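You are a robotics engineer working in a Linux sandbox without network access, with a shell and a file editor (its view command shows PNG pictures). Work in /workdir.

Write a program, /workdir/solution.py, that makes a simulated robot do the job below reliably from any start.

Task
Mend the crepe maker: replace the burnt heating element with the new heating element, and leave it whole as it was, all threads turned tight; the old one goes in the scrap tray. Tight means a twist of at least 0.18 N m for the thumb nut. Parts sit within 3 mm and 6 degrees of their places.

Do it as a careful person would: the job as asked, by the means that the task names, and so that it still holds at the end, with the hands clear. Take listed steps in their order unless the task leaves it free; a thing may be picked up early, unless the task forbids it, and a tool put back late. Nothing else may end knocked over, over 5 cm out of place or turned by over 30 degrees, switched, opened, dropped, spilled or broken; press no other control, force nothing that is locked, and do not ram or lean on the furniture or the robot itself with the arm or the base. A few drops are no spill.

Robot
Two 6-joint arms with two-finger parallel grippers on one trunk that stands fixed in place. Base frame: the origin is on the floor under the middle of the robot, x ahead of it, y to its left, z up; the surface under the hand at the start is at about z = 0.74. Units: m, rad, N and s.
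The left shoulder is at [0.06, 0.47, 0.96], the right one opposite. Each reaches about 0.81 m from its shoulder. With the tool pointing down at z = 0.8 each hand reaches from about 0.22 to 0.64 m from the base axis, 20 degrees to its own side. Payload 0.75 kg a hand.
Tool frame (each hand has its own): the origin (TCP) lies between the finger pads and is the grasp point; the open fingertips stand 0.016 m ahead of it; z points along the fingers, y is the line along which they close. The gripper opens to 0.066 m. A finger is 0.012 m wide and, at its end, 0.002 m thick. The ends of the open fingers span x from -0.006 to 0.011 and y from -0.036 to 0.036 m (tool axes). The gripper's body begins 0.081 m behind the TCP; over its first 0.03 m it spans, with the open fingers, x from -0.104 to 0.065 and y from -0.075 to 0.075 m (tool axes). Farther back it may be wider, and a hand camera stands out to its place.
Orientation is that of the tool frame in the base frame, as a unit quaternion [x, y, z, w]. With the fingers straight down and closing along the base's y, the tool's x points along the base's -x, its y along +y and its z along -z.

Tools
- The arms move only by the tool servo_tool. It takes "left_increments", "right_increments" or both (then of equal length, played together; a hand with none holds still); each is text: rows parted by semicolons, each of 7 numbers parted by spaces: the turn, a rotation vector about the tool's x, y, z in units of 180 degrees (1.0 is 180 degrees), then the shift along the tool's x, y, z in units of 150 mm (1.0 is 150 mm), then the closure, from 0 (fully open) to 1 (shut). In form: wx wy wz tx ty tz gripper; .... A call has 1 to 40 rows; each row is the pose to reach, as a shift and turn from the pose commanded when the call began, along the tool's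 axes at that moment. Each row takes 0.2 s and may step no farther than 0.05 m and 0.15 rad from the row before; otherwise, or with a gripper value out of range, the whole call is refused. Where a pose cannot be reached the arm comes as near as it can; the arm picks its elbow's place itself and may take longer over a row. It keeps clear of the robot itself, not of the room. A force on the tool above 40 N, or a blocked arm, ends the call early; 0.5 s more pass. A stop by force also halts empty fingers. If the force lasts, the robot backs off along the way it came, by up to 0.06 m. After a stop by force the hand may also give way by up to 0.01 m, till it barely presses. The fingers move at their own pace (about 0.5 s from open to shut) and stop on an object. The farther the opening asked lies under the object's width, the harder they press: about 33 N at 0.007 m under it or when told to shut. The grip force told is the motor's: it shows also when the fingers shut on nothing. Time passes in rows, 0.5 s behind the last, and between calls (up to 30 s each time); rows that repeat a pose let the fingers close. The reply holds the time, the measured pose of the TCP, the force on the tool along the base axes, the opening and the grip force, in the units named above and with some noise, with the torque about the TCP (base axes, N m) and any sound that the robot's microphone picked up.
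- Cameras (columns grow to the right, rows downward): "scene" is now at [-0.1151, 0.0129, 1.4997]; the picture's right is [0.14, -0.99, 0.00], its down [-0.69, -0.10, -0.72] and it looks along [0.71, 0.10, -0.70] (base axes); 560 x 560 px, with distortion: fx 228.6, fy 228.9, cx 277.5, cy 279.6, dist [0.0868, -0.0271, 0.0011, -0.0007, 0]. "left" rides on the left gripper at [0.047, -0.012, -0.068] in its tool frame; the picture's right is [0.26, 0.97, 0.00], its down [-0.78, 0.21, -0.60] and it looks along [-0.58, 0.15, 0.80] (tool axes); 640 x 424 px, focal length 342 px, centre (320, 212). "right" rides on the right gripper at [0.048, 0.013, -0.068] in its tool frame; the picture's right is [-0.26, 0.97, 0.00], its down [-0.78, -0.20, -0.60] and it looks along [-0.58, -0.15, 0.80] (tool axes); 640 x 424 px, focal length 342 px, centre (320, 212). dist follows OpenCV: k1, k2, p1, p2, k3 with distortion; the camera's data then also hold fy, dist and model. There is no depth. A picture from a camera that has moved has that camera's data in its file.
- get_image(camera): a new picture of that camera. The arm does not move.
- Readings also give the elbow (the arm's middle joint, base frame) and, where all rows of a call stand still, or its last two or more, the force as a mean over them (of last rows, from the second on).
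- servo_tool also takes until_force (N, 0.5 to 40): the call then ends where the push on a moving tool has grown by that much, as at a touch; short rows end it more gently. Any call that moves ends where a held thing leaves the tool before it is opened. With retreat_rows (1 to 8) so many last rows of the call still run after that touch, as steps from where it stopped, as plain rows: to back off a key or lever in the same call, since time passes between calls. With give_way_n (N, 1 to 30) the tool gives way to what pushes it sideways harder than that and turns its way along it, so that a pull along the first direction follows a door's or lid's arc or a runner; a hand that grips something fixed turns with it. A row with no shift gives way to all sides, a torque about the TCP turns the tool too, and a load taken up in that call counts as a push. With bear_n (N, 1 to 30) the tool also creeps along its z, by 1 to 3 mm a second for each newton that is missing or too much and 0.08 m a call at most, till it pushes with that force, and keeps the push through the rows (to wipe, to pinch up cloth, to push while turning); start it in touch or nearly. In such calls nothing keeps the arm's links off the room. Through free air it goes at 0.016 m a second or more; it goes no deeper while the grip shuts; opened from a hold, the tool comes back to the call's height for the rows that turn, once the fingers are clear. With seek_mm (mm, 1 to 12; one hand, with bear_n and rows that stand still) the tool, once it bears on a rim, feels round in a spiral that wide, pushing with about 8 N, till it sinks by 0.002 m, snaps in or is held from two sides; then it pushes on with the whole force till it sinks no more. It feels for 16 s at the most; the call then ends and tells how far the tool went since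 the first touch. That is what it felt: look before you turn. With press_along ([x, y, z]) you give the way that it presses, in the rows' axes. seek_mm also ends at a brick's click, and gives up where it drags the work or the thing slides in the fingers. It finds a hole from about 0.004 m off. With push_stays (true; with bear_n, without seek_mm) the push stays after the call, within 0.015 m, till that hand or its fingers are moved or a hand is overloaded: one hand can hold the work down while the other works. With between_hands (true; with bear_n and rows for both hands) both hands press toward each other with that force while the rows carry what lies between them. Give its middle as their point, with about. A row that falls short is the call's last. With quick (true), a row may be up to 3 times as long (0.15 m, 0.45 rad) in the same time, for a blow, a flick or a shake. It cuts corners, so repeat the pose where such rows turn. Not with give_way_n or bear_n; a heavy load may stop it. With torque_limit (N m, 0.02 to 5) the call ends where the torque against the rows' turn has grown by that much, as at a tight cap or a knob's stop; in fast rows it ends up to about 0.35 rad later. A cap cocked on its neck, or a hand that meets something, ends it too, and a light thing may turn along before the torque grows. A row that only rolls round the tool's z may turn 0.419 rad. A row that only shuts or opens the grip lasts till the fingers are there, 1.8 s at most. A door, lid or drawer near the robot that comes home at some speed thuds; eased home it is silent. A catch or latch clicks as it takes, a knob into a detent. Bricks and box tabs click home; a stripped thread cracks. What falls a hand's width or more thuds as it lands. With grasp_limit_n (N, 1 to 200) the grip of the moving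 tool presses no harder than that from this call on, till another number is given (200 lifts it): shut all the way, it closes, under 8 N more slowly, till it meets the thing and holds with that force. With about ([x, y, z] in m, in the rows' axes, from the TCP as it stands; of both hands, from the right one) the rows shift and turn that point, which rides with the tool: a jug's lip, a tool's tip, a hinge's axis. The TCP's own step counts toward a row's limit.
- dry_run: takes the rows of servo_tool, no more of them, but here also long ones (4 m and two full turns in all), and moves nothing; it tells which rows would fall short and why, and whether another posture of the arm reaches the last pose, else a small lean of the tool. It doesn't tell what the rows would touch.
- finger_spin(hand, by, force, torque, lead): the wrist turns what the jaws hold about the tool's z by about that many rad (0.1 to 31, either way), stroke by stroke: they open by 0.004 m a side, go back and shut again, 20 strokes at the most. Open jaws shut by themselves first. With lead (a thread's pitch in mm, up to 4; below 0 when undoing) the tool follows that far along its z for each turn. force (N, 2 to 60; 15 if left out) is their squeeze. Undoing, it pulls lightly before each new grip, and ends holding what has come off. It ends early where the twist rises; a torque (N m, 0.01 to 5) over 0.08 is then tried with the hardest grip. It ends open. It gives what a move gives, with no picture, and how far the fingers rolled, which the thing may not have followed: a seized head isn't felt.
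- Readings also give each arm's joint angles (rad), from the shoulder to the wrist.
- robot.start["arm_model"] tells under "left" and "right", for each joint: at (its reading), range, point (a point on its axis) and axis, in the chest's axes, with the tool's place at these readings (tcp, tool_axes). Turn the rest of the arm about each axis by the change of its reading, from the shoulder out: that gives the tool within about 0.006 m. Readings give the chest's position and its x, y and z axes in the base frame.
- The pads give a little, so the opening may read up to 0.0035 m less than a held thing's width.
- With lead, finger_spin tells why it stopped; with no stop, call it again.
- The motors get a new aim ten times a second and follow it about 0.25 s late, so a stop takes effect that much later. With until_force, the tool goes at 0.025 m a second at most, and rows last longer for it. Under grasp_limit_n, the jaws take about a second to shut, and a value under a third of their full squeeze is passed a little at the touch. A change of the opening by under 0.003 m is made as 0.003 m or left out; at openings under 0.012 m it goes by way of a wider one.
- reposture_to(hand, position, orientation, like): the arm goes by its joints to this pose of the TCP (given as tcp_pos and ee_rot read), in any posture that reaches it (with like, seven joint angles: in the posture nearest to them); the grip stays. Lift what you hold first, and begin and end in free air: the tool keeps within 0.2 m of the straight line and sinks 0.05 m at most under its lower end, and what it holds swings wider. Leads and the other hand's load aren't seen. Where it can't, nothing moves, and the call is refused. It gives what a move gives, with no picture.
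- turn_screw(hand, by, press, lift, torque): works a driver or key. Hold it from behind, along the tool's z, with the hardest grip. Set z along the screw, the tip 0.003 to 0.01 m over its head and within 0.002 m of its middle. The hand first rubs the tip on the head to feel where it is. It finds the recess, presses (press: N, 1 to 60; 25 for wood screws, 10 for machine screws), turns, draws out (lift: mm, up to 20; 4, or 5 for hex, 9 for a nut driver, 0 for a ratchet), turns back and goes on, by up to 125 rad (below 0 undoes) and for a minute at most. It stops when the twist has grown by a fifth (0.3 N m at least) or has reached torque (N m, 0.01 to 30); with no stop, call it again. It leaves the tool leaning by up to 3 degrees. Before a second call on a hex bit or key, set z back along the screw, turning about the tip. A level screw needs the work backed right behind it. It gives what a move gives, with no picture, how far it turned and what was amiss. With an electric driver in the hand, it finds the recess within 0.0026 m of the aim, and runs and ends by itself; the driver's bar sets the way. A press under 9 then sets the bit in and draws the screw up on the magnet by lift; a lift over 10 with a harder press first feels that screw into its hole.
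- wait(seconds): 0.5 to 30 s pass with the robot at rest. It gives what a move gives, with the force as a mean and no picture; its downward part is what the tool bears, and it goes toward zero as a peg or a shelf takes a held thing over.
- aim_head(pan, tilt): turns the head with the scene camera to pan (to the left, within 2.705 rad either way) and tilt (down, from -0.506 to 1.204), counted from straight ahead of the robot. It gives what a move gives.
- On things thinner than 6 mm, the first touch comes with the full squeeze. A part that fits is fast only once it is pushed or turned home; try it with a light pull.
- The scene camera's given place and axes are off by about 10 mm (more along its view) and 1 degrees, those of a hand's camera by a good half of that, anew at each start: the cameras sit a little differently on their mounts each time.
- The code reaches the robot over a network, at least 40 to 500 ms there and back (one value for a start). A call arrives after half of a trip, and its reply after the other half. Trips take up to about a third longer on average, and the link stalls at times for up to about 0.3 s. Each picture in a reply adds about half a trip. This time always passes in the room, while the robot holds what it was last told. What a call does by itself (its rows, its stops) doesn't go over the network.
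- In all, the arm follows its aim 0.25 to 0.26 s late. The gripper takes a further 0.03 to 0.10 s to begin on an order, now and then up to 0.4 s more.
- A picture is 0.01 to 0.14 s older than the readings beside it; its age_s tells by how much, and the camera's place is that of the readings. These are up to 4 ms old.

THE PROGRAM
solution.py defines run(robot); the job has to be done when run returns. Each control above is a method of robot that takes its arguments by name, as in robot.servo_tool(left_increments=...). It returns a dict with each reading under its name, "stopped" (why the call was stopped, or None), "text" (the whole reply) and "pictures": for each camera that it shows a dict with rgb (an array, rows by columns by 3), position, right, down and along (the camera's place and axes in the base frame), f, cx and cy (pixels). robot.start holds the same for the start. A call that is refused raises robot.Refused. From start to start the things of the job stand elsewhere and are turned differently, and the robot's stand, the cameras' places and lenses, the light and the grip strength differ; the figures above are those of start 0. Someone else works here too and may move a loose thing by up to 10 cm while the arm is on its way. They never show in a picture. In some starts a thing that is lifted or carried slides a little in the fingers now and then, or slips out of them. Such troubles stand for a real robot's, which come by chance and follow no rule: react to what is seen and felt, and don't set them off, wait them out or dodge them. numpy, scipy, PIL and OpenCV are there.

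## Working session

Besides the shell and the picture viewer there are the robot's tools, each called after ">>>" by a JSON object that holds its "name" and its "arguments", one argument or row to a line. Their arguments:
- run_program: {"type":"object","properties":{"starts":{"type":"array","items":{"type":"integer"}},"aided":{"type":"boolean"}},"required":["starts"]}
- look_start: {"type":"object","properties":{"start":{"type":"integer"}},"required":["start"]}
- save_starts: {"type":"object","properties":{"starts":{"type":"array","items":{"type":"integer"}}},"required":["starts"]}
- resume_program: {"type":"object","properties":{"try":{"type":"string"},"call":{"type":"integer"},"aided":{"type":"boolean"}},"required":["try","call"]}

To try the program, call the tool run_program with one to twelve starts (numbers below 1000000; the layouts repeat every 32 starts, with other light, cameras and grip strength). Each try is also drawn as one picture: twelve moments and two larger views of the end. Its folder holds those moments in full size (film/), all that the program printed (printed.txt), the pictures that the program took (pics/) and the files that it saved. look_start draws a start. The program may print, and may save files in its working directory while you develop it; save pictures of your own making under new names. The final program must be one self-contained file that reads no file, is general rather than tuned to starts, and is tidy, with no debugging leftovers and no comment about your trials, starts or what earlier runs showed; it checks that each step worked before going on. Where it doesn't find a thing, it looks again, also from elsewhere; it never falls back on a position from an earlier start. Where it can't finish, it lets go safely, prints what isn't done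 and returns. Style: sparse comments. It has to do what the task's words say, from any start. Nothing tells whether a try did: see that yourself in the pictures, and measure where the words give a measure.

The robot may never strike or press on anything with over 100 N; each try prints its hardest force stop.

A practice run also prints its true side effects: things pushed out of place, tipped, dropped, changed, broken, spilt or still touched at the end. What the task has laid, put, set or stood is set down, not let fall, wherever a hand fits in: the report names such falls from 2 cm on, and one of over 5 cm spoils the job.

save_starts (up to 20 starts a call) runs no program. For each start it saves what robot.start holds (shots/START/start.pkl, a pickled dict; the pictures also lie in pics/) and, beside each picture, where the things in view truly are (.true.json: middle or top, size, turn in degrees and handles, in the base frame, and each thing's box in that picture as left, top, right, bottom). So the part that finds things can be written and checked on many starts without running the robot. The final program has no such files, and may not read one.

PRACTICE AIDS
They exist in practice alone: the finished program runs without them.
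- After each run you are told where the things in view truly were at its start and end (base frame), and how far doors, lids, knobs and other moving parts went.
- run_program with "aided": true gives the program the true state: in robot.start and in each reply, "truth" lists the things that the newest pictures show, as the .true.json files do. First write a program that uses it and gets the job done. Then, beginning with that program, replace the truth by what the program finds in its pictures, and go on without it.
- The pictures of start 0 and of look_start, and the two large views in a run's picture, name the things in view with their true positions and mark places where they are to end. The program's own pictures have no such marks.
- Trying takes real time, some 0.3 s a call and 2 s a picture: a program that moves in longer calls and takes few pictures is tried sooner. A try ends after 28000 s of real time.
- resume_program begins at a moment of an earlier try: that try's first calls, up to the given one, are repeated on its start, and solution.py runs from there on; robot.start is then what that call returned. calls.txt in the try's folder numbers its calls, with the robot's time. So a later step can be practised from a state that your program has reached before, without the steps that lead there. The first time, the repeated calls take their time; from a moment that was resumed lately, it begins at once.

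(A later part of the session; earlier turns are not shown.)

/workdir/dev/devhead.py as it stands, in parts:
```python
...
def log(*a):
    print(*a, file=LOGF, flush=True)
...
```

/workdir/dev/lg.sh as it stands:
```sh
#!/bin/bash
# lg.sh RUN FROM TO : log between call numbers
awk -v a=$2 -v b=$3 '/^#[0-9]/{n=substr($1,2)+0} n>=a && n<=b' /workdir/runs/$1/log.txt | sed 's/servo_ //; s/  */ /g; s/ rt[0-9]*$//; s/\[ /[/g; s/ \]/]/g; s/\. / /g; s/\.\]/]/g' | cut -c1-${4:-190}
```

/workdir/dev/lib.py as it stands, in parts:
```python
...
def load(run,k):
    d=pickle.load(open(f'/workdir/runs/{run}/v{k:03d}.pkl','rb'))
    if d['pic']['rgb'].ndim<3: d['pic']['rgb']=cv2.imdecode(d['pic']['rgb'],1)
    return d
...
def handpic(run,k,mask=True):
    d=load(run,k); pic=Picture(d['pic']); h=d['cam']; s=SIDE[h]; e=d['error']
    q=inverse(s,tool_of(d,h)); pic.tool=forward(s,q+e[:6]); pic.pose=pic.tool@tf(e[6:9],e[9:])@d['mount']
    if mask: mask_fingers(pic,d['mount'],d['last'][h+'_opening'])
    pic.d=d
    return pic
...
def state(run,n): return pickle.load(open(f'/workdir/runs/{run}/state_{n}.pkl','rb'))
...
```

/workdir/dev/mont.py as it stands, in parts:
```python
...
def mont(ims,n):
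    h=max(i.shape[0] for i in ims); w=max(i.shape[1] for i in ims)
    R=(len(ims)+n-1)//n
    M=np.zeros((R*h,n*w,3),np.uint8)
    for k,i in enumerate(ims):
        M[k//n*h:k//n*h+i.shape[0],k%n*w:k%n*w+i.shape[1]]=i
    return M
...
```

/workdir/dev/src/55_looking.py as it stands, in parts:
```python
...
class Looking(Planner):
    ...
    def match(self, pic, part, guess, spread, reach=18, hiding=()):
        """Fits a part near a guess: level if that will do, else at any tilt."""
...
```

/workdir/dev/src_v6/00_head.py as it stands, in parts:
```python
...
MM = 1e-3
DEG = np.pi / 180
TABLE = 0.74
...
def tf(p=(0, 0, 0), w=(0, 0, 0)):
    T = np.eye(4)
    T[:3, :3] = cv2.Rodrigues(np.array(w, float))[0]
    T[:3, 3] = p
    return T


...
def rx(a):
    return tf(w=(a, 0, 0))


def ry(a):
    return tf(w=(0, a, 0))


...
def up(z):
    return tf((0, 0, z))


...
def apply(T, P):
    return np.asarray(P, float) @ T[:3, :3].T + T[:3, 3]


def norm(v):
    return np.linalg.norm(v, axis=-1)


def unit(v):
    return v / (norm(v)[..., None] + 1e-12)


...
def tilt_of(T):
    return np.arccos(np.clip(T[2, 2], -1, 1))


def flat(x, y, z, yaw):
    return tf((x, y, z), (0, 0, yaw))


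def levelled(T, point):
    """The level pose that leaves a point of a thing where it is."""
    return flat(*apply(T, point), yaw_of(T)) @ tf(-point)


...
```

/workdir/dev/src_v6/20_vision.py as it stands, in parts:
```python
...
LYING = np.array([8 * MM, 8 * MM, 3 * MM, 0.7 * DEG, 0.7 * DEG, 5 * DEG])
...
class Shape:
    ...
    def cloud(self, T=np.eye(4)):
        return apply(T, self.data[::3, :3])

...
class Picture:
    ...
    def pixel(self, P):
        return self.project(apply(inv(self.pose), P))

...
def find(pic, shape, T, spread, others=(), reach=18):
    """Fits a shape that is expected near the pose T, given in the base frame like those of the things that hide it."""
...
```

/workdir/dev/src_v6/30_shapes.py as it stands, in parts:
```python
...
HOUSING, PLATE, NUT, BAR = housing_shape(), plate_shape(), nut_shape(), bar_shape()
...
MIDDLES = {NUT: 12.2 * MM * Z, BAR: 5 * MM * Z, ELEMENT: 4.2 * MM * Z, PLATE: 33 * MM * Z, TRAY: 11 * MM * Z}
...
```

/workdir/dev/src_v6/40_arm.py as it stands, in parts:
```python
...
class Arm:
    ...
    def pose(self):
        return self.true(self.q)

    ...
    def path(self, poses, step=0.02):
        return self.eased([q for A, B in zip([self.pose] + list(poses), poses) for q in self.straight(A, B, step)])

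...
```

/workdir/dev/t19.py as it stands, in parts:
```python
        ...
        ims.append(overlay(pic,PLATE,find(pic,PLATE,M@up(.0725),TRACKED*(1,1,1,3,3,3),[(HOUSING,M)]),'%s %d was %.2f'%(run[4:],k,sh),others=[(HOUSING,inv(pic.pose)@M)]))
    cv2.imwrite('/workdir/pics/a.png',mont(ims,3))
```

View /workdir/runs/019_start163/film.png

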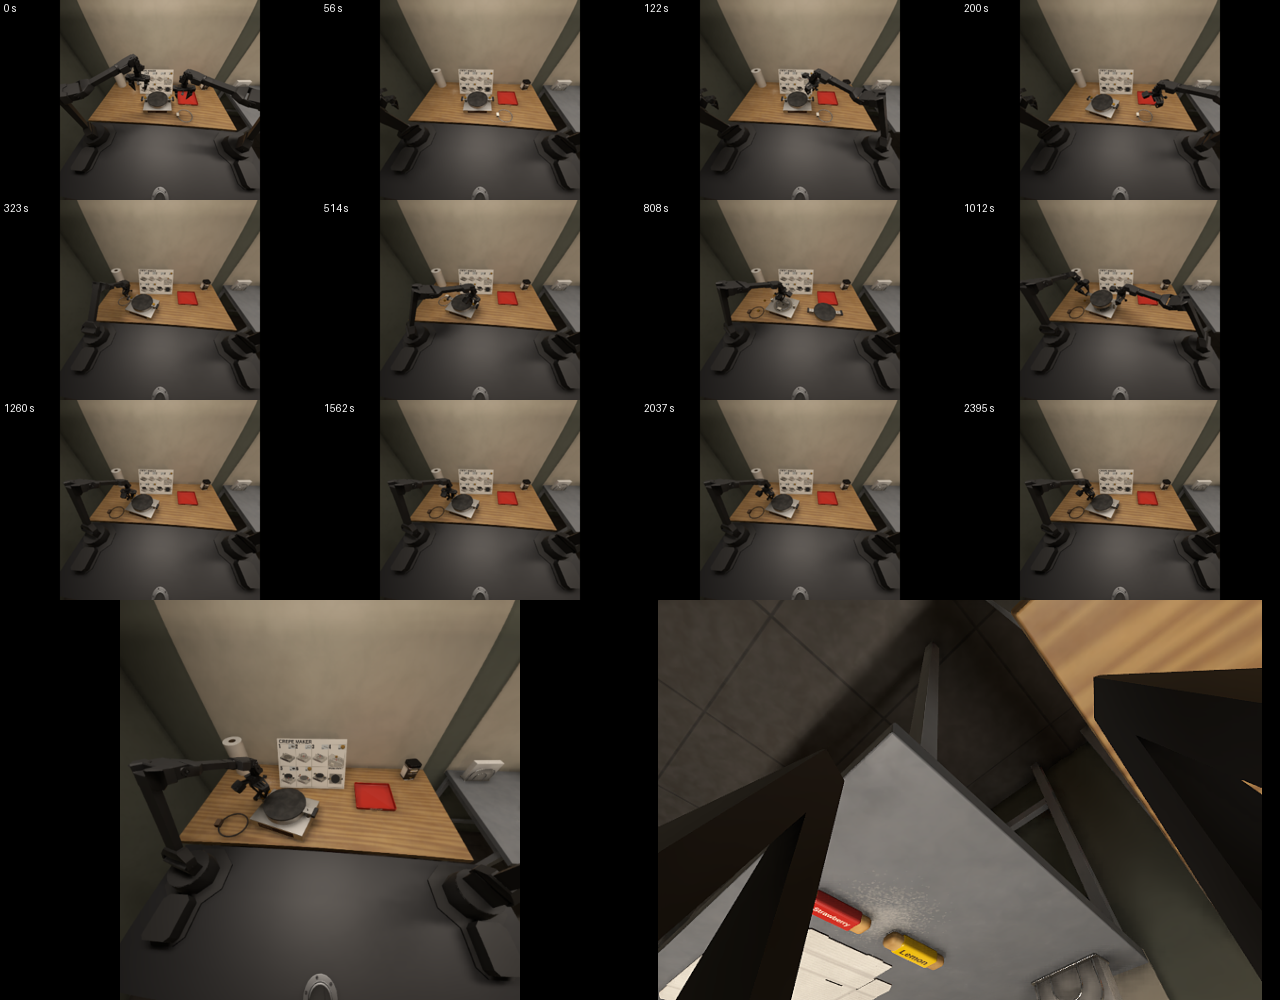

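```bash
cd /workdir/dev; ./lg.sh 019_start163 440 580 150 | grep -v '^maker\|^#.* pic ' | head -150
```

```text
spot plate 0.90 448 [-1 0.5 -0.7 0 0.2 0.1]
#441 996.1 left=1 L[375.4 -37.1 798] F[5.6, -8.4, -1.8] T[0.08, 0.01, -0.01] op 65.6/0 stops so far: 1, the hardest at 42 N
#442 997.1 left=1 L[375.5 -36.1 800] F[-0.3, 1.0, -3.0] T[-0.11, -0.03, -0.03] op 65.6/0 stops so far: 1, the hardest at 42 N
#443 998.4 left=2 L[376.7 -47.3 786.3] F[-5.6, 8.4, 1.9] T[0.09, -0.01, -0.1] op 65.6/0 stops so far: 1, the hardest at 42 N
#444 999.6 left=1 L[374.7 -45.4 783.1] F[0.3, -0.4, 3.2] T[-0.07, 0.05, 0.06] op 65.6/0 stops so far: 1, the hardest at 42 N
#445 1001.3 left=1 right=1 L[374.6 -43.9 781.5] F[0.4, -0.2, 5.3] T[0.22, -0.31, 0.28] op 55.7/33 R[367.8 -385.4 784.5] F[1.2, -0.3, 0.5] T[0.16, -0.2
#446 1003.0 left=4 right=4 L[371.8 -43.7 796.4] F[0.1, -1.5, -9.9] T[-0.24, -0.04, 0.21] op 55.7/33 R[366.8 -384.7 805.4] F[0.7, 0.7, -10.6] T[0.12, -
#447 1005.2 left=7 right=7 L[372.6 -45 930.7] F[1.1, -2.4, -9.4] T[0.09, -0.31, 0.09] op 55.7/33 R[367 -384.7 926.1] F[0.4, 1.0, -9.1] T[0.11, 0.16, -
load 0.94 369 18 [0.3 -2.7 2.3 -0.1 -0.9 -0.4] tilt 1.8
load 0.93 372 18 [0.3 -5.1 -4.9 0.1 -0.4 0.1] tilt 1.7
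plate [368.3 -213.8 882.7 0.9 0.9 -91] [[1.1, -2.4, -9.4], [0.4, 1.0, -9.1]]
#450 1011.8 left=20 right=20 L[462.9 382.9 928.6] F[-7.7, -0.6, -5.7] T[0.04, -0.19, 0.42] op 55.7/34 R[361.3 58.3 924.5] F[-6.3, -11.3, -5.1] T[0.17,
load 0.92 358 18 [-0.3 1.4 -6.4 -0 1.1 0.5] tilt 0.8
load 0.86 353 18 [-0.1 -0.6 2.5 -0.2 0.8 0.1] tilt 0.8
plate [410.5 220.8 878.4 0.7 0.5 -107.4] [[-7.7, -0.6, -5.7], [-6.3, -11.3, -5.1]]
#453 1015.1 left=2 right=2 L[462.6 388.6 903.4] F[1.2, -1.1, -2.9] T[0.26, 0.18, 0.26] op 55.7/33 R[368 60.7 900.9] F[-7.6, -11.5, -5.0] T[-0.07, -0.1
load 0.90 350 18 [-0.6 0 -1.2 -0 0.4 0] tilt 0.5
load 0.84 344 18 [-0.1 -0.1 0.5 -0 0.2 0] tilt 0.5
plate [413.8 224.7 854.3 0.4 0.3 -106.5] [[1.2, -1.1, -2.9], [-7.6, -11.5, -5.0]]
#456 1018.5 left=3 right=3 L[460.1 388 886.6] F[0.6, -1.0, -2.5] T[0.17, 0.07, 0.23] op 55.7/33 R[366.2 60.2 884.9] F[-7.4, -8.3, -3.7] T[0.19, -0.11,
load 0.89 347 18 [-0.2 0.2 -0.6 0 0.2 0.1] tilt 0.6
load 0.89 362 18 [-0.3 -0.2 1.3 -0 0.5 0.1] tilt 0.6
aim [array([-0.1, -0.3, -7]), array([-0.5, -0.6, -5.7])] [array([0 , 12.1, 0 , -0 , -6 , 0]), array([0 , 6.2, 0 , 3.9, -5 , 0])]
#459 1021.8 left=2 right=2 L[459.8 387.6 881.8] F[-2.6, 0.4, -2.4] T[-0.1, 0.02, 0.15] op 55.7/33 R[365.3 60.2 880.9] F[-0.5, 0.1, -2.9] T[-0.23, 0.12
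load 0.87 339 18 [0 -0 0 -0 -0 -0] tilt 0.3
load 0.89 365 18 [0 0 0.2 0 0 -0] tilt 0.3
aim [array([-0.4, -0.1, -2.4]), array([-0.6, 0.1, -1.7])] [array([0., 0., 0., -0., -3., 0]), array([0 , 0 , 0 , 0 , -3.9, 0])]
#462 1024.8 left=1 right=1 L[459.8 387.1 880.8] F[0.2, 0.2, -1.5] T[-0.06, 0.31, -0.1] op 55.7/33 R[365.3 60 879.5] F[-5.9, -8.3, -5.4] T[0.09, -0.14,
load 0.86 331 18 [-0 -0.1 -0 -0 0 -0] tilt 0.3
load 0.87 359 18 [-0.1 -0 0.2 -0 0.1 0] tilt 0.3
aim [array([-0.5, -0.1, -1.5]), array([-0.5, -0 , -0.8])] [array([0 , 0 , 0 , -2.3, -0 , 0]), array([0 , 0 , 0 , 0 , -2.9, 0])]
#465 1027.9 left=1 right=1 L[460.1 387.2 880.3] F[3.1, 0.1, -2.6] T[-0.11, 0.24, 0.02] op 55.7/33 R[365.9 60 878.8] F[-1.6, -2.7, -3.6] T[-0.2, -0.02,
load 0.85 325 18 [0.1 -0 0.2 0 -0.1 -0] tilt 0.3
load 0.88 361 18 [0.1 -0 -0.3 0 -0.1 0] tilt 0.4
aim [array([-0.1, -0.2, -1]), array([0.1, -0.2, -0.1])] [array([0., 0., 0., -0., -0., 0]), array([0., 0., 0., 0., -0., 0])]
#468 1031.2 left=2 right=2 L[459.7 387 876.2] F[-3.0, 1.3, -2.0] T[-0.21, -0.3, 0.03] op 55.7/33 R[365.6 60 876.1] F[0.9, 0.2, -1.9] T[-0.07, 0.48, 0.
load 0.88 341 18 [-0 -0 0.2 -0 -0 -0] tilt 0.4
load 0.88 361 18 [0.1 -0.4 -0.8 -0.2 -0.2 0.1] tilt 0.5
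sunk [array([0.4, -0.3, 16.4]), array([0.1, -0.2, 16.5])] [[-3.0, 1.3, -2.0], [0.9, 0.2, -1.9]]
#471 1034.6 left=2 right=2 L[458.7 387 869.1] F[-1.2, -0.4, -1.7] T[-0.35, -0.36, 0.06] op 55.7/33 R[365 59.9 870.5] F[0.6, 1.6, -1.7] T[-0.06, 0.54, 
load 0.88 342 18 [0.1 0.1 0.1 0 -0 0] tilt 0.9
load 0.89 363 18 [-0.1 -0.5 0.1 -0.2 0.1 0.1] tilt 1.0
sunk [array([0.6, -1.2, 9.5]), array([0.2, -1.1, 10.4])] [[-1.2, -0.4, -1.7], [0.6, 1.6, -1.7]]
#474 1038.0 left=3 right=3 L[461 387 859.6] F[0.6, -0.4, 1.7] T[0.15, 0.04, 0.25] op 55.7/33 R[366.8 60 860.3] F[-0.2, 0.2, -1.9] T[-0.22, 0.17, -0.08
plate down [-0.3 0.8 0.1 -0.1 -0.2 -0] [[0.6, -0.4, 1.7], [-0.2, 0.2, -1.9]]
#475 1039.2 left=2 right=2 L[461.1 386.9 859.6] F[1.3, 0.1, 3.3] T[0.03, -0.29, 0.17] op 55.7/33 R[366.7 59.7 859.2] F[-2.9, -1.9, -1.2] T[0.19, -0.04
#476 1040.9 left=1 right=1 L[460.7 386.7 859.5] F[0.9, 0.2, 0.6] T[-0.06, -0.04, 0.05] op 65.9/0 R[366.6 59.8 859] F[-1.2, -0.8, 0.6] T[-0.02, -0.01, 
#477 1042.7 left=5 right=5 L[462.5 397.7 892.5] F[0.9, 0.0, -3.7] T[-0.03, -0.12, -0.01] op 65.9/0 R[363.4 43.2 886.4] F[4.5, 9.4, -1.9] T[0.07, -0.02
** seated plate 0.94 [-0 0.3 0.1 -0.1 -0.1 -0.1] [-0.1 0.6 -0.1]
** seated plate 0.80 [-0 -0.2 -0.8 -0.1 -0.3 0.1] [-0.2 0.3 -0.1]
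STATE 13 call 479 rt 4039
#480 1053.6 right=40 R[208.1 -697.9 979.2] F[3.5, -3.5, 0.8] T[-0.06, -0.08, -0.09] op 65.9/0 stops so far: 1, the hardest at 42 N
#481 1054.9 right=2 R[199.1 -697.7 978.2] F[4.0, -4.1, 0.5] T[-0.11, -0.01, -0.07] op 65.9/0 stops so far: 1, the hardest at 42 N
#482 1059.7 left=20 L[510.4 476.5 810.4] F[1.0, 0.0, 2.2] T[0.0, 0.11, 0.05] op 40.6/0 stops so far: 1, the hardest at 42 N
spot left thumb nut 0.89 119 [0.1 -3.2 -5.3 0 -0 2.2]
#484 1062.8 left=5 L[509 473.1 760.6] F[0.9, 0.9, 1.9] T[-0.05, 0.06, -0.04] op 40.6/0 stops so far: 1, the hardest at 42 N
#485 1064.0 left=1 L[508.9 473 760.3] F[1.1, 0.4, 3.4] T[0.0, 0.08, 0.0] op 26.6/33 stops so far: 1, the hardest at 42 N
#486 1065.4 left=3 L[506.6 473 785.9] F[0.6, 1.4, -4.5] T[0.0, -0.11, -0.03] op 26.6/33 stops so far: 1, the hardest at 42 N
load 0.91 105 18 [-0.4 -0.7 -0.8 1 0.2 -0] tilt 1.6
#488 1070.8 left=18 L[451.5 345.5 912.2] F[-0.7, 0.4, 2.5] T[0.06, 0.06, 0.06] op 26.6/33 stops so far: 1, the hardest at 42 N
load 0.86 99 18 [0.2 -0.3 -0.2 -0.7 -0.3 -0] tilt 0.7
#490 1073.2 left=3 L[451.5 345.9 897] F[1.8, 0.2, 1.7] T[0.0, 0.09, 0.03] op 26.6/33 stops so far: 1, the hardest at 42 N
load 0.86 99 18 [-0.2 -0.2 0.2 -0.9 0.2 -0] tilt 0.7
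aim [array([0.2, -1.1, -7.7])] [array([0 , 13.9, 0 , 0 , -2.7, 0])]
#492 1075.3 left=2 L[450.4 346 891.8] F[0.7, 0.6, 2.0] T[-0.04, 0.1, -0.07] op 26.6/33 stops so far: 1, the hardest at 42 N
load 0.90 103 18 [-0.1 0.1 0.1 0.5 0.1 -0] tilt 0.9
aim [array([0.4, 0.7, -2.2])] [array([0 , 0 , 0 , 0 , -5.4, 0])]
#494 1077.3 left=1 L[449.4 345.9 889.3] F[-4.3, 0.3, 0.5] T[-0.02, -0.04, -0.06] op 26.6/33 stops so far: 1, the hardest at 42 N
load 0.90 104 18 [-0.1 0 0 0.1 0.1 -0] tilt 1.3
aim [array([0.5, 1.5, -0])] [array([0 , -0 , 0 , 0 , -6.6, 0])]
#496 1079.2 left=1 L[451.1 345.8 889.4] F[-1.3, 0.5, 0.8] T[-0.03, 0.08, -0.01] op 26.6/33 stops so far: 1, the hardest at 42 N
load 0.90 104 18 [0.1 -0.1 -0 -0.4 -0.3 0] tilt 1.0
aim [array([0.4, -0.4, 0.3])] [array([0., -0., 0., 0., 0., 0])]
#498 1081.2 left=1 L[450.5 345.6 886.2] F[-1.6, 1.1, 0.3] T[-0.09, -0.1, -0.05] op 26.6/33 stops so far: 1, the hardest at 42 N
load 0.83 96 18 [0 -0.1 -0 -0.3 -0 -0] tilt 1.7
sunk [array([-0.4, -0.6, 10.3])] [[-1.6, 1.1, 0.3]]
#500 1083.4 left=2 L[449.2 346.6 879.6] F[-3.2, 1.5, -0.2] T[0.0, -0.11, -0.07] op 26.6/33 stops so far: 1, the hardest at 42 N
load 0.85 98 18 [0.2 -0.1 -0.1 -0 -0.1 0] tilt 2.5
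sunk [array([-0.6, -2 , 4.1])] [[-3.2, 1.5, -0.2]]
#502 1085.5 left=2 L[449.2 346.4 879.5] F[-0.9, 0.5, -3.3] T[-0.05, -0.22, 0.06] op 26.6/33 stops so far: 1, the hardest at 42 N
#503 1088.6 left=10 L[447.7 347.6 879.8] F[-3.0, 0.6, -1.5] T[0.01, -0.02, -0.07] op 40.6/0 stops so far: 1, the hardest at 42 N
spot left thumb nut 0.91 142 [0.7 -0.3 -10.3 -0.4 -0.5 -0]
#505 1090.8 left=3 L[445 349 871] F[5.9, -1.5, 0.4] T[-0.06, 0.16, -0.11] op 40.6/0 stops so far: 1, the hardest at 42 N
#506 1091.8 left=1 L[445.1 349.1 871] F[3.5, -2.2, 4.2] T[-0.02, 0.18, 0.01] op 40.6/0 stops so far: 1, the hardest at 42 N
#507 1092.9 left=1 L[445.1 349.2 870.8] F[-3.7, 0.0, 6.9] T[-0.1, 0.01, 0.06] op 40.6/0 stops so far: 1, the hardest at 42 N
risen -6.2
#508 1094.3 left=2 L[446.1 350.8 870.3] F[-5.0, 1.4, 0.5] T[0.01, -0.09, 0.05] op 26.6/32 stops so far: 1, the hardest at 42 N
#509 1101.1 left=30 torque_limit=0.12 L[446.4 348.9 870.2] F[-0.2, 0.0, 3.7] T[-0.05, 0.17, 0.13] op 26.2/33 stops so far: 1, the hardest at 42 N
#510 1105.1 left=15 L[448.6 352.2 870] F[-0.3, 0.0, 1.0] T[0.01, 0.09, -0.05] op 40.3/0 stops so far: 1, the hardest at 42 N
spot left thumb nut 0.90 139 [1.1 -0.2 0.2 -0.1 -0.4 0]
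#512 1106.9 left=1 L[446.6 352.6 867.1] F[-5.0, 2.5, -0.3] T[-0.04, -0.07, -0.08] op 40.3/0 stops so far: 1, the hardest at 42 N
risen -6.1
#513 1108.3 left=2 L[445.8 350.1 867] F[-6.6, 2.9, 1.0] T[0.01, 0.06, -0.01] op 26.9/34 stops so far: 1, the hardest at 42 N
#514 1120.8 left=30 torque_limit=0.12 L[445.8 348.7 866.4] F[-3.0, 0.5, 5.8] T[0.08, 0.09, 0.15] op 26.9/33 stops so far: 1, the hardest at 42 N
#515 1124.9 left=15 L[448.8 351.6 866.6] F[-3.1, 2.6, 1.4] T[0.0, 0.02, -0.08] op 39.7/0 stops so far: 1, the hardest at 42 N
spot left thumb nut 0.86 131 [-0 -0.3 -0 -0.7 -0.4 -0]
#517 1126.7 left=1 L[447.3 351.6 867] F[8.1, -2.1, -0.7] T[0.06, 0.0, -0.02] op 39.4/0 stops so far: 1, the hardest at 42 N
risen -6.2
#518 1128.1 left=2 L[445.5 350 866.6] F[-5.7, 2.1, 0.3] T[0.01, 0.12, 0.09] op 26.9/32 stops so far: 1, the hardest at 42 N
#519 1134.9 left=30 torque_limit=0.12 L[445.8 348.8 867.1] F[-3.5, 1.3, 1.3] T[-0.03, 0.06, 0.13] op 26.9/33 stops so far: 1, the hardest at 42 N
#520 1139.0 left=15 L[448.2 351 867.2] F[-1.2, 0.7, 0.8] T[-0.02, 0.03, -0.06] op 40.0/0 stops so far: 1, the hardest at 42 N
spot left thumb nut 0.85 132 [-0.2 -0.2 -0.2 -0.5 -0.3 -0]
risen -6.3
#522 1141.2 left=2 L[448.1 348.6 867.1] F[2.1, -0.3, 1.1] T[-0.04, 0.14, 0.11] op 26.9/33 stops so far: 1, the hardest at 42 N
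#523 1148.0 left=30 torque_limit=0.12 L[448.2 348.5 866.8] F[1.6, -0.9, -0.5] T[0.04, 0.05, 0.05] op 26.2/33 stops so far: 1, the hardest at 42 N
#524 1152.1 left=15 L[448.1 351.2 867] F[-1.8, 1.5, 2.1] T[-0.04, 0.01, -0.16] op 40.3/0 stops so far: 1, the hardest at 42 N
spot left thumb nut 0.92 142 [0.4 -0.3 0.3 -0 -0.6 -0]
#526 1153.9 left=1 L[446.8 351.1 867.4] F[7.8, -0.5, -1.6] T[0.09, -0.01, -0.07] op 40.0/0 stops so far: 1, the hardest at 42 N
risen -6.1
#527 1155.3 left=2 L[445.4 349.9 867.1] F[-3.8, 0.9, 0.2] T[-0.01, 0.05, 0.09] op 26.2/33 stops so far: 1, the hardest at 42 N
#528 1162.2 left=30 torque_limit=0.12 L[445.6 348.6 867.4] F[-5.8, 1.8, 1.2] T[-0.04, -0.05, 0.07] op 26.2/33 stops so far: 1, the hardest at 42 N
#529 1166.0 left=15 L[448.1 350.6 867.7] F[1.2, 1.8, 0.8] T[0.07, 0.14, -0.11] op 40.0/0 stops so far: 1, the hardest at 42 N
spot left thumb nut 0.89 141 [-0 0 0.1 -0.3 -0.5 0]
risen -5.9
#531 1168.2 left=2 L[447.7 348.6 867.6] F[4.6, -0.7, 1.5] T[-0.03, 0.13, 0.06] op 26.6/32 stops so far: 1, the hardest at 42 N
#532 1175.0 left=30 torque_limit=0.12 L[448.1 348.6 867.5] F[2.8, -0.3, 2.6] T[0.0, -0.05, 0.03] op 26.2/33 stops so far: 1, the hardest at 42 N
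#533 1179.0 left=15 L[447.3 350.8 867.7] F[-0.4, 1.7, -0.1] T[0.02, 0.03, -0.1] op 40.0/0 stops so far: 1, the hardest at 42 N
spot left thumb nut 0.81 128 [-0 -0.3 -0.1 -0.4 -0.6 -0]
risen -6.0
#535 1181.4 left=2 L[446.3 349.3 867.5] F[-4.0, 1.9, -2.3] T[-0.01, -0.13, 0.06] op 26.9/33 stops so far: 1, the hardest at 42 N
#536 1188.2 left=30 torque_limit=0.12 L[447.2 348.8 867.5] F[0.5, 0.2, 1.1] T[-0.03, 0.08, 0.09] op 26.9/33 stops so far: 1, the hardest at 42 N
#537 1192.2 left=15 L[447.5 350.7 867.4] F[-3.6, 3.1, 1.1] T[-0.01, 0.02, -0.08] op 39.7/0 stops so far: 1, the hardest at 42 N
spot left thumb nut 0.91 147 [0.4 0.2 -0.4 -0.6 -0.4 0]
risen -6.4
#539 1194.6 left=2 L[447 349.4 867.3] F[-2.3, 1.3, 0.9] T[-0.04, 0.14, 0.08] op 26.9/33 stops so far: 1, the hardest at 42 N
#540 1201.4 left=30 torque_limit=0.12 L[446.9 348.7 867.2] F[-1.4, 0.6, 3.1] T[-0.1, 0.05, 0.12] op 26.9/33 stops so far: 1, the hardest at 42 N
#541 1205.5 left=15 L[448 350.7 867.4] F[-0.2, 2.3, 0.6] T[0.12, 0.05, -0.12] op 39.7/0 stops so far: 1, the hardest at 42 N
spot left thumb nut 0.91 146 [0.1 0.2 0.2 -0.3 -0.5 -0]
risen -6.2
#543 1207.8 left=2 L[447.6 348.7 867.5] F[-1.0, 0.3, -0.2] T[-0.02, 0.06, 0.08] op 26.9/34 stops so far: 1, the hardest at 42 N
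#544 1214.7 left=30 torque_limit=0.12 L[448 348.7 867.2] F[-2.3, 1.0, -0.1] T[0.02, -0.1, 0.03] op 26.6/33 stops so far: 1, the hardest at 42 N
#545 1218.5 left=15 L[448 350.6 867.3] F[0.3, 1.8, -1.6] T[0.02, -0.03, -0.09] op 39.4/0 stops so far: 1, the hardest at 42 N
spot left thumb nut 0.87 138 [0.1 -0.4 0.3 -0.2 -0.4 0]
risen -5.9
#547 1220.7 left=2 L[447.6 348.9 867.1] F[0.4, 0.0, -0.3] T[0.0, 0.15, 0.08] op 26.2/33 stops so far: 1, the hardest at 42 N
#548 1227.5 left=30 torque_limit=0.12 L[447.4 348.6 867.1] F[-0.2, 0.4, 0.1] T[0.03, 0.08, 0.06] op 26.2/33 stops so far: 1, the hardest at 42 N
#549 1231.3 left=15 L[448.4 350.6 867.3] F[-1.9, 2.9, 0.6] T[0.06, 0.13, -0.1] op 40.0/0 stops so far: 1, the hardest at 42 N
spot left thumb nut 0.88 139 [0 -0.1 -0.3 -0 -0.5 -0]
risen -6.2
#551 1233.5 left=2 L[448 348.6 867.3] F[0.2, 0.2, 1.8] T[0.01, 0.12, 0.04] op 26.6/33 stops so far: 1, the hardest at 42 N
#552 1240.4 left=30 torque_limit=0.12 L[448 348.6 867.1] F[0.4, -0.2, 0.4] T[0.07, 0.06, 0.03] op 26.2/33 stops so far: 1, the hardest at 42 N
#553 1244.3 left=15 L[447.6 351 867.4] F[-3.7, 3.3, 0.8] T[0.09, -0.09, -0.11] op 40.0/0 stops so far: 1, the hardest at 42 N
spot left thumb nut 0.87 138 [-0.3 0.1 -0 -0.3 -0.3 0]
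risen -6.3
#555 1246.5 left=2 L[447.7 349.1 867.5] F[1.0, 0.8, 1.8] T[-0.01, 0.13, -0.04] op 26.9/34 stops so far: 1, the hardest at 42 N
#556 1259.6 left=30 torque_limit=0.12 L[447.7 348.9 867.4] F[1.1, 0.6, 2.5] T[-0.05, -0.11, 0.04] op 26.9/33 stops so far: 1, the hardest at 42 N
#557 1263.6 left=15 L[447.9 350.8 867.4] F[-0.2, 1.6, 0.2] T[0.08, -0.01, -0.12] op 39.4/0 stops so far: 1, the hardest at 42 N
spot left thumb nut 0.92 147 [1 0 0.4 -0.7 -0.3 0]
risen -5.9
#559 1265.9 left=2 L[447.5 349.2 867.3] F[0.1, 0.3, -0.9] T[-0.06, 0.05, 0.1] op 26.9/33 stops so far: 1, the hardest at 42 N
```

```bash
cd /workdir/dev; ./lg.sh 019_start163 160 200 150 | sed 's/stops so far.*//' | grep -v '^maker' | head -90; grep -n "pic .* left" ../runs/019_start163/log.txt | awk '{print $1,$3}' | sed 's/.*#//' | awk '$1>=483 && $1<=512' | tr '\n' ';'
```

```text
#160 pic 41 left
spot left thumb nut 0.89 142 [-0.4 -1.4 -0.1 0.1 0.1 -0]
#161 401.4 left=3 L[447.6 350.5 882.2] F[7.8, -2.0, -2.4] T[0.07, 0.07, 0.07] op 40.3/0 
risen 6.4
#162 405.6 left=16 L[448.2 350.9 883.1] F[-2.4, 0.9, 0.4] T[0.02, -0.11, -0.09] op 26.2/33 
#163 406.6 left=1 L[447.9 350.4 890.1] F[0.3, 0.2, -5.2] T[0.07, -0.08, -0.03] op 26.2/33 
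** lift 6 [0.3, 0.2, -5.2]
#164 408.5 left=5 L[447.5 351.1 921] F[-0.2, 1.6, -4.4] T[-0.03, -0.06, -0.08] op 26.2/33 
#165 pic 42 left
load 0.96 109 18 [-1.3 0.6 -1.5 -0.6 -0.6 -0] tilt 0.6
#166 414.3 left=22 L[507.5 474.2 795.9] F[1.1, -0.1, 2.9] T[0.05, 0.08, 0.03] op 0.0/23 stopped in row 21 (left hand): the held thing left the tool; t
** !! take the left thumb nut off: the left thumb nut has slipped out of the fingers (call 166)
#167 415.6 left=2 right=2 L[507.8 474.3 795.9] F[1.1, 0.4, -0.9] T[-0.04, 0.13, 0.0] op 0.0/24 R[196.4 -696.9 981.7] F[0.4, -0.9, 0.5] T[0.09, -0.02, 
#168 418.5 left=10 L[506.7 474.2 925.8] F[1.0, 0.1, -3.9] T[-0.04, -0.1, -0.06] op 0.0/23 
#169 421.1 left=9 L[480.5 458.5 932.7] F[-4.5, 0.1, -0.2] T[0.01, -0.1, -0.08] op 65.9/0 
#170 pic 43 left
seek left thumb nut 0.95 96 shown 1.00 gap 24.6 [479 435 771] tilt 177
seek left thumb nut 0.93 87 shown 1.00 gap 1.2 [482 434 748] tilt 176
#171 430.6 left=12 L[485.8 430.9 826.5] F[0.0, 1.1, 3.0] T[0.06, 0.1, 0.07] op 65.9/0 
#172 pic 44 left
seek left thumb nut 0.96 107 shown 1.00 gap -5.6 [482 435 747] tilt 1
found left thumb nut [482.4 435.1 740 0 0 0]
parks {'plate': [370.0, -215.0, -90.0], 'burnt element': [340.0, 505.0, 180.0], 'clamp bar': [475.0, 595.0, 0.0], 'left thumb nut': [505.0, 475.0, -90
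#173 439.0 left=22 L[482.3 451.6 807.1] F[-0.3, 0.8, 3.2] T[0.03, 0.09, 0.03] op 44.8/0 
#174 pic 45 left
spot left thumb nut 0.86 115 [-1.6 0.4 -5.5 0.1 -0.2 -0]
#175 441.9 left=4 L[482.1 437.7 760.8] F[-3.2, 0.4, 2.9] T[0.01, 0.06, 0.02] op 44.8/0 
#176 443.2 left=1 L[482.3 437.5 760.3] F[-3.6, 0.9, 4.1] T[-0.07, 0.01, 0.05] op 26.9/33 
#177 444.6 left=3 L[481.6 438 787.3] F[6.2, 0.9, -5.3] T[0.01, -0.06, 0.01] op 26.9/33 
#178 pic 46 left
load 0.79 89 18 [-0.2 -0.9 -0.1 -0.1 0 -0] tilt 0.4
#179 450.5 left=21 L[505.3 473.4 784.8] F[1.2, -1.0, 2.3] T[0.0, 0.07, -0.02] op 26.9/34 
#180 pic 47 left
load 0.73 83 18 [0.3 0.2 -0.3 0.2 -0.4 -0] tilt 0.9
#181 453.0 left=4 L[505.4 477.7 766] F[-4.9, -0.3, 1.4] T[-0.06, 0.1, -0.03] op 26.9/32 
#182 454.3 left=1 L[506.1 478.2 766] F[-2.9, 0.3, 1.2] T[-0.01, 0.08, -0.09] op 44.8/0 
#183 455.9 left=4 L[496.9 483.2 797] F[5.7, 0.4, -4.7] T[0.0, -0.11, -0.01] op 44.8/0 
#184 pic 48 left
spot left thumb nut 0.91 127 [0.1 2.4 -5 0.1 0.1 -0]
STATE 4 call 184 rt 1606
parks {'plate': [370.0, -215.0, -90.0], 'burnt element': [340.0, 505.0, 180.0], 'clamp bar': [475.0, 595.0, 0.0], 'right thumb nut': [595.0, 385.0, -9
#185 464.2 left=32 L[373.5 101.4 898.2] F[-0.1, -0.4, 1.9] T[0.08, 0.05, 0.09] op 39.7/0 
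#186 pic 49 left
spot right thumb nut 0.97 143 [-0.2 -0.1 -0.5 0.3 -0.3 -0]
#187 466.8 left=3 L[375.7 102.8 875] F[-0.4, -0.6, 2.8] T[0.07, -0.05, 0.02] op 39.7/0 
#188 pic 50 left
spot right thumb nut 0.88 141 [-0.4 0.5 0.3 0.6 -0.4 -0]
risen -0.2
#189 475.0 left=31 L[376 101 875.4] F[3.5, -3.5, 0.6] T[0.11, 0.02, 0.05] op 40.3/0 
#190 pic 51 left
spot right thumb nut 0.98 158 [0.4 -0.2 -0.2 0.7 -0.3 -0]
#191 477.0 left=1 L[371.5 102.2 870.8] F[3.6, -4.7, -2.2] T[-0.03, -0.02, 0.06] op 40.3/0 
#192 478.0 left=1 L[372 100.9 874.6] F[0.2, -0.6, -3.8] T[-0.04, -0.1, 0.08] op 40.3/0 
risen 0.4
#193 485.6 left=31 L[377.2 100.8 877] F[1.6, -1.8, -1.2] T[0.05, 0.01, 0.01] op 40.0/0 
#194 pic 52 left
spot right thumb nut 0.98 157 [-0.6 0.5 0.3 0.8 -0.3 0]
#195 487.3 left=1 L[375 102.8 876.3] F[6.4, -6.7, -1.5] T[0.02, 0.08, -0.01] op 40.0/0 
risen 1.6
#196 494.8 left=31 L[375.4 101.5 878.3] F[-0.4, -0.7, -1.0] T[-0.08, -0.06, 0.04] op 40.3/0 
#197 pic 53 left
spot right thumb nut 0.96 153 [0.9 0.3 -0.2 0.5 -0.3 -0]
#198 496.5 left=1 L[374.7 102.3 876.7] F[2.5, -4.5, -0.4] T[-0.03, -0.07, 0.05] op 40.3/0 
risen 2.3
#199 504.6 left=31 L[376.9 101.2 877.7] F[1.7, -3.6, -1.4] T[0.02, -0.01, 0.07] op 40.0/0 
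#200 pic 54 left
spot right thumb nut 0.94 152 [-0.1 0 0.2 0.8 -0.2 0]
483 159;487 160;489 161;491 162;493 163;495 164;497 165;499 166;501 167;504 168;511 169;
```

```bash
cd /workdir/dev; cat > /tmp/a.py <<'E'
from t19 import *
run='019_start163'; ims=[]
P0=flat(.4824,.4351,.74,0); P1=flat(.505,.475,.74,0)
for k,P in ((43,P0),(44,P0),(45,P0),(48,P1),(159,P1),(168,None)):
    pic=handpic(run,k)
    if P is None: P=pic.d['anchor']@tf((-.13,0,.109))
    c=pic.pixel(apply(P,(0,0,.009))); 
    x,y=int(c[0]),int(c[1]); r=55
    im=(255*(pic.rgb[max(0,y-r):y+r,max(0,x-r):x+r,::-1]/255.)**0.6).astype(np.uint8)
    im=cv2.resize(im,(385,385),interpolation=cv2.INTER_CUBIC); cv2.putText(im,str(k),(3,14),0,.5,(0,255,255),1); ims.append(im)
    for nm,S in (('up',P),('up-6',up(-.006)@P),('flip',P@up(.0181)@rx(np.pi))):
        f=find(pic,NUT,S,LYING,(),18); print(k,nm,'%.2f %d merit %d'%(f.share,f.count,f.merit),np.round(NUT.cloud(pic.pose@f.T)[:,2].min()*1e3,1))
cv2.imwrite('/workdir/pics/a.png',mont(ims,3))
E
python3 - < /tmp/a.py
```

```text
43 up 0.92 67 merit 61 738.6
43 up-6 0.93 68 merit 63 736.0
43 flip 0.96 93 merit 89 742.3
44 up 0.96 107 merit 102 735.1
44 up-6 0.95 106 merit 101 734.4
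44 flip 0.85 129 merit 107 740.7
45 up 0.89 116 merit 102 735.1
45 up-6 0.88 115 merit 99 734.8
45 flip 0.81 142 merit 107 741.1
48 up 0.91 126 merit 112 735.1
48 up-6 0.92 127 merit 115 734.7
48 flip 0.78 146 merit 105 740.8
159 up 0.92 120 merit 108 734.4
159 up-6 0.89 117 merit 103 733.6
159 flip 0.91 160 merit 144 739.9
168 up 0.92 144 merit 131 842.9
168 up-6 0.89 141 merit 123 842.6
168 flip 0.81 171 merit 130 849.1
```

View /workdir/pics/a.png

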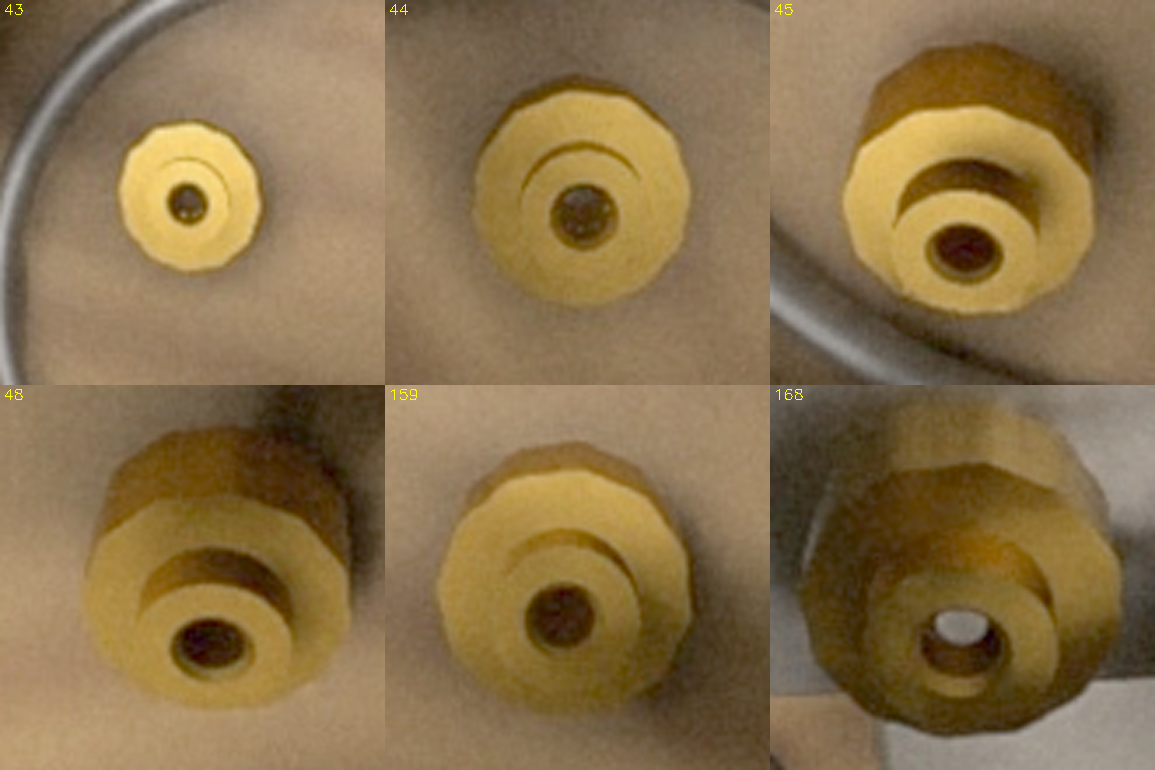

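```bash
cd /workdir/dev; cat > t26.py <<'E'
from t19 import *
import multiprocessing as mp
NF=tf(MIDDLES[NUT])@ry(np.pi)@tf(-MIDDLES[NUT])
def cases(run):
    k=None;n=0
    for l in open(f'/workdir/runs/{run}/log.txt',errors='ignore'):
        m=re.match(r'STATE (\d+)',l)
        if m: n=int(m.group(1))
        m=re.match(r'#\d+ pic (\d+)',l)
        if m: k=int(m.group(1))
        m=re.match(r'found (\w+) thumb nut \[(.*)\]',l)
        if m:
            v=np.array(m.group(2).split(),float); P=tf(v[:3]*MM,v[3:]*DEG)
            yield run,k-1,P,'first'; yield run,k,P,'second'; yield run,k+1,P,'take'
def lying(run):
    for n,name in ((4,'left'),(5,'right'),(7,'inner')):
        try: st=state(run,n)
        except Exception: continue
        P=st['parts'][name+' thumb nut']['pose']; k=None
        ks=[]
        for l in open(f'/workdir/runs/{run}/log.txt',errors='ignore'):
            m=re.match(r'#\d+ pic (\d+)',l)
            if m: k=int(m.group(1))
            if l.startswith('STATE %d '%n): ks.append((k,'put'))
            if l.startswith('spot %s thumb'%name) and len(ks)==1 and k>ks[0][0]: ks.append((k,'retake'))
        for k,t in ks: yield run,k,P,t
def one(c):
    run,k,P,tag=c
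    if load(run,k)['cam']=='scene' or 0.3<tilt_of(P)<2.8: return None
    pic=handpic(run,k)
    if P[2,2]<0: P=P@NF
    a=find(pic,NUT,levelled(P,MIDDLES[NUT]),LYING*(1,1,4,2,2,2),(),40)
    if a.share<0.68: return None
    Q=pic.pose@a.T
    b=find(pic,NUT,Q@NF,LYING,(),18)
    tr=[t for t in pic.d['truth'] or [] if 'nut' in t['name'] and norm(np.array(t['centre'][:2])-Q[:2,3])<0.02]
    return b.count/a.count,'%s %3d %-6s up %.2f %3d flip %.2f %3d z %.1f slant %.0f dist %.0f true %s'%(run,k,tag,a.share,a.count,b.share,b.count,(Q[2,3]-TABLE)*1e3,np.degrees(np.arccos(abs(unit(a.T[:3,3])@a.T[:3,2]))),a.T[2,3]*1e3,tr[0]['tilt'] if tr else '?')
if __name__=='__main__':
    cv2.setNumThreads(1)
    runs=[os.path.basename(d) for d in sorted(glob.glob('/workdir/runs/01[5-9]_*'))]
    C=[c for r in runs for c in cases(r)]+[c for r in runs if r>'017' for c in lying(r)]
    with mp.Pool(2) as p: r=[x for x in p.map(one,C,1) if x]
    r.sort(reverse=True); print(len(r),np.percentile([a for a,s in r],[10,50,90]))
    for a,s in r[:45]: print('%.2f'%a,s)
E
OMP_NUM_THREADS=1 timeout 560 python3 t26.py
```

```text
242 [0.9189 0.9853 1.0944]
1.39 019_start163  43 first  up 0.92  67 flip 0.95  93 z -2.3 slant 9 dist 255 true ?
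1.34 019_start163 159 retake up 0.90 119 flip 0.89 159 z -6.3 slant 17 dist 147 true ?
1.31 016_start68  76 second up 0.91 105 flip 0.90 138 z -4.4 slant 30 dist 165 true 180
1.31 019_start166 173 second up 0.89 101 flip 0.87 132 z -4.6 slant 32 dist 165 true ?
1.29 016_start68  71 second up 0.71  80 flip 0.67 103 z 54.1 slant 32 dist 166 true 180
1.27 016_start68  72 take   up 0.94 135 flip 0.87 171 z 54.8 slant 18 dist 133 true 180
1.24 019_start163  45 take   up 0.89 116 flip 0.82 144 z -5.3 slant 34 dist 143 true ?
1.23 019_start166 172 first  up 0.95  69 flip 0.88  85 z -2.2 slant 11 dist 257 true ?
1.22 019_start166 174 take   up 0.90 128 flip 0.80 156 z -0.4 slant 21 dist 137 true ?
1.21 019_start163  44 second up 0.97 108 flip 0.87 131 z -5.6 slant 14 dist 170 true ?
1.19 016_start68  75 first  up 0.95  63 flip 0.85  75 z -6.2 slant 15 dist 279 true 180
1.17 019_start163  48 put    up 0.90 126 flip 0.79 148 z -5.4 slant 34 dist 135 true ?
1.15 016_start68  77 take   up 0.90 130 flip 0.75 150 z -2.5 slant 22 dist 134 true 180
1.14 017_start78  68 put    up 0.98 144 flip 0.82 164 z -0.1 slant 20 dist 130 true ?
1.13 017_start78  35 put    up 0.93 136 flip 0.77 154 z -0.7 slant 20 dist 130 true ?
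1.12 019_start169  37 put    up 0.96 136 flip 0.79 153 z 0.0 slant 24 dist 134 true ?
1.11 016_start68  70 first  up 0.97  89 flip 0.76  99 z 54.6 slant 10 dist 186 true 180
1.11 018_start114  51 take   up 0.97 152 flip 0.80 168 z 115.1 slant 23 dist 113 true 0
1.10 019_start183 151 retake up 0.93 124 flip 0.76 137 z -1.9 slant 22 dist 144 true ?
1.10 016_start68 100 second up 0.95 107 flip 0.78 118 z 2.2 slant 32 dist 165 true 0
1.10 018_start125 131 retake up 0.96 127 flip 0.78 140 z 0.3 slant 20 dist 146 true 0
1.10 019_start163  81 put    up 0.93 131 flip 0.75 144 z 1.0 slant 21 dist 136 true ?
1.10 018_start123  35 put    up 0.94 134 flip 0.76 147 z -1.0 slant 21 dist 136 true 0
1.10 017_start82 100 retake up 0.97 126 flip 0.78 138 z -0.2 slant 19 dist 147 true ?
1.09 018_start118  43 put    up 0.97 148 flip 0.79 162 z 0.6 slant 19 dist 124 true 0
1.09 017_start78 165 retake up 0.99 141 flip 0.80 154 z -0.7 slant 17 dist 135 true ?
1.09 017_start74 189 retake up 0.99 135 flip 0.79 147 z -0.3 slant 18 dist 141 true ?
1.09 016_start68  99 first  up 1.00  68 flip 0.81  74 z 0.8 slant 14 dist 273 true 0
1.09 019_start169 106 retake up 0.99 137 flip 0.79 149 z -0.1 slant 20 dist 139 true ?
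1.09 018_start114 146 retake up 0.95 141 flip 0.76 153 z 0.5 slant 22 dist 129 true 0
1.08 018_start114  40 put    up 0.97 148 flip 0.77 160 z 0.2 slant 21 dist 124 true 0
1.08 017_start78 149 retake up 0.96 136 flip 0.77 147 z -1.9 slant 16 dist 137 true ?
1.08 018_start129 156 retake up 1.00 145 flip 0.80 156 z -2.3 slant 17 dist 133 true 0
1.08 018_start112  48 put    up 0.90 132 flip 0.72 142 z 1.0 slant 23 dist 131 true 0
1.07 017_start74  50 put    up 0.96 137 flip 0.75 147 z 0.4 slant 21 dist 135 true ?
1.07 017_start78 102 retake up 0.98 139 flip 0.78 149 z 0.4 slant 19 dist 136 true ?
1.06 017_start83  67 put    up 0.95 140 flip 0.75 149 z 0.6 slant 20 dist 132 true ?
1.06 019_start177 153 take   up 0.92 126 flip 0.72 134 z 0.7 slant 21 dist 139 true ?
1.06 016_start68 162 take   up 0.98 145 flip 0.78 154 z 2.5 slant 33 dist 128 true 0
1.06 017_start83 140 retake up 0.97 139 flip 0.75 147 z -1.2 slant 15 dist 135 true ?
1.06 016_start68  87 take   up 0.97 139 flip 0.75 147 z 2.7 slant 34 dist 129 true 0
1.06 018_start123  46 put    up 0.99 141 flip 0.77 149 z -1.5 slant 20 dist 135 true 0
1.05 018_start123  68 put    up 0.97 137 flip 0.75 144 z -1.2 slant 19 dist 136 true 0
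1.05 018_start112  70 put    up 0.96 141 flip 0.74 148 z 0.8 slant 24 dist 130 true 0
1.05 018_start114 203 retake up 1.00 150 flip 0.77 157 z 0.2 slant 18 dist 125 true 0
```

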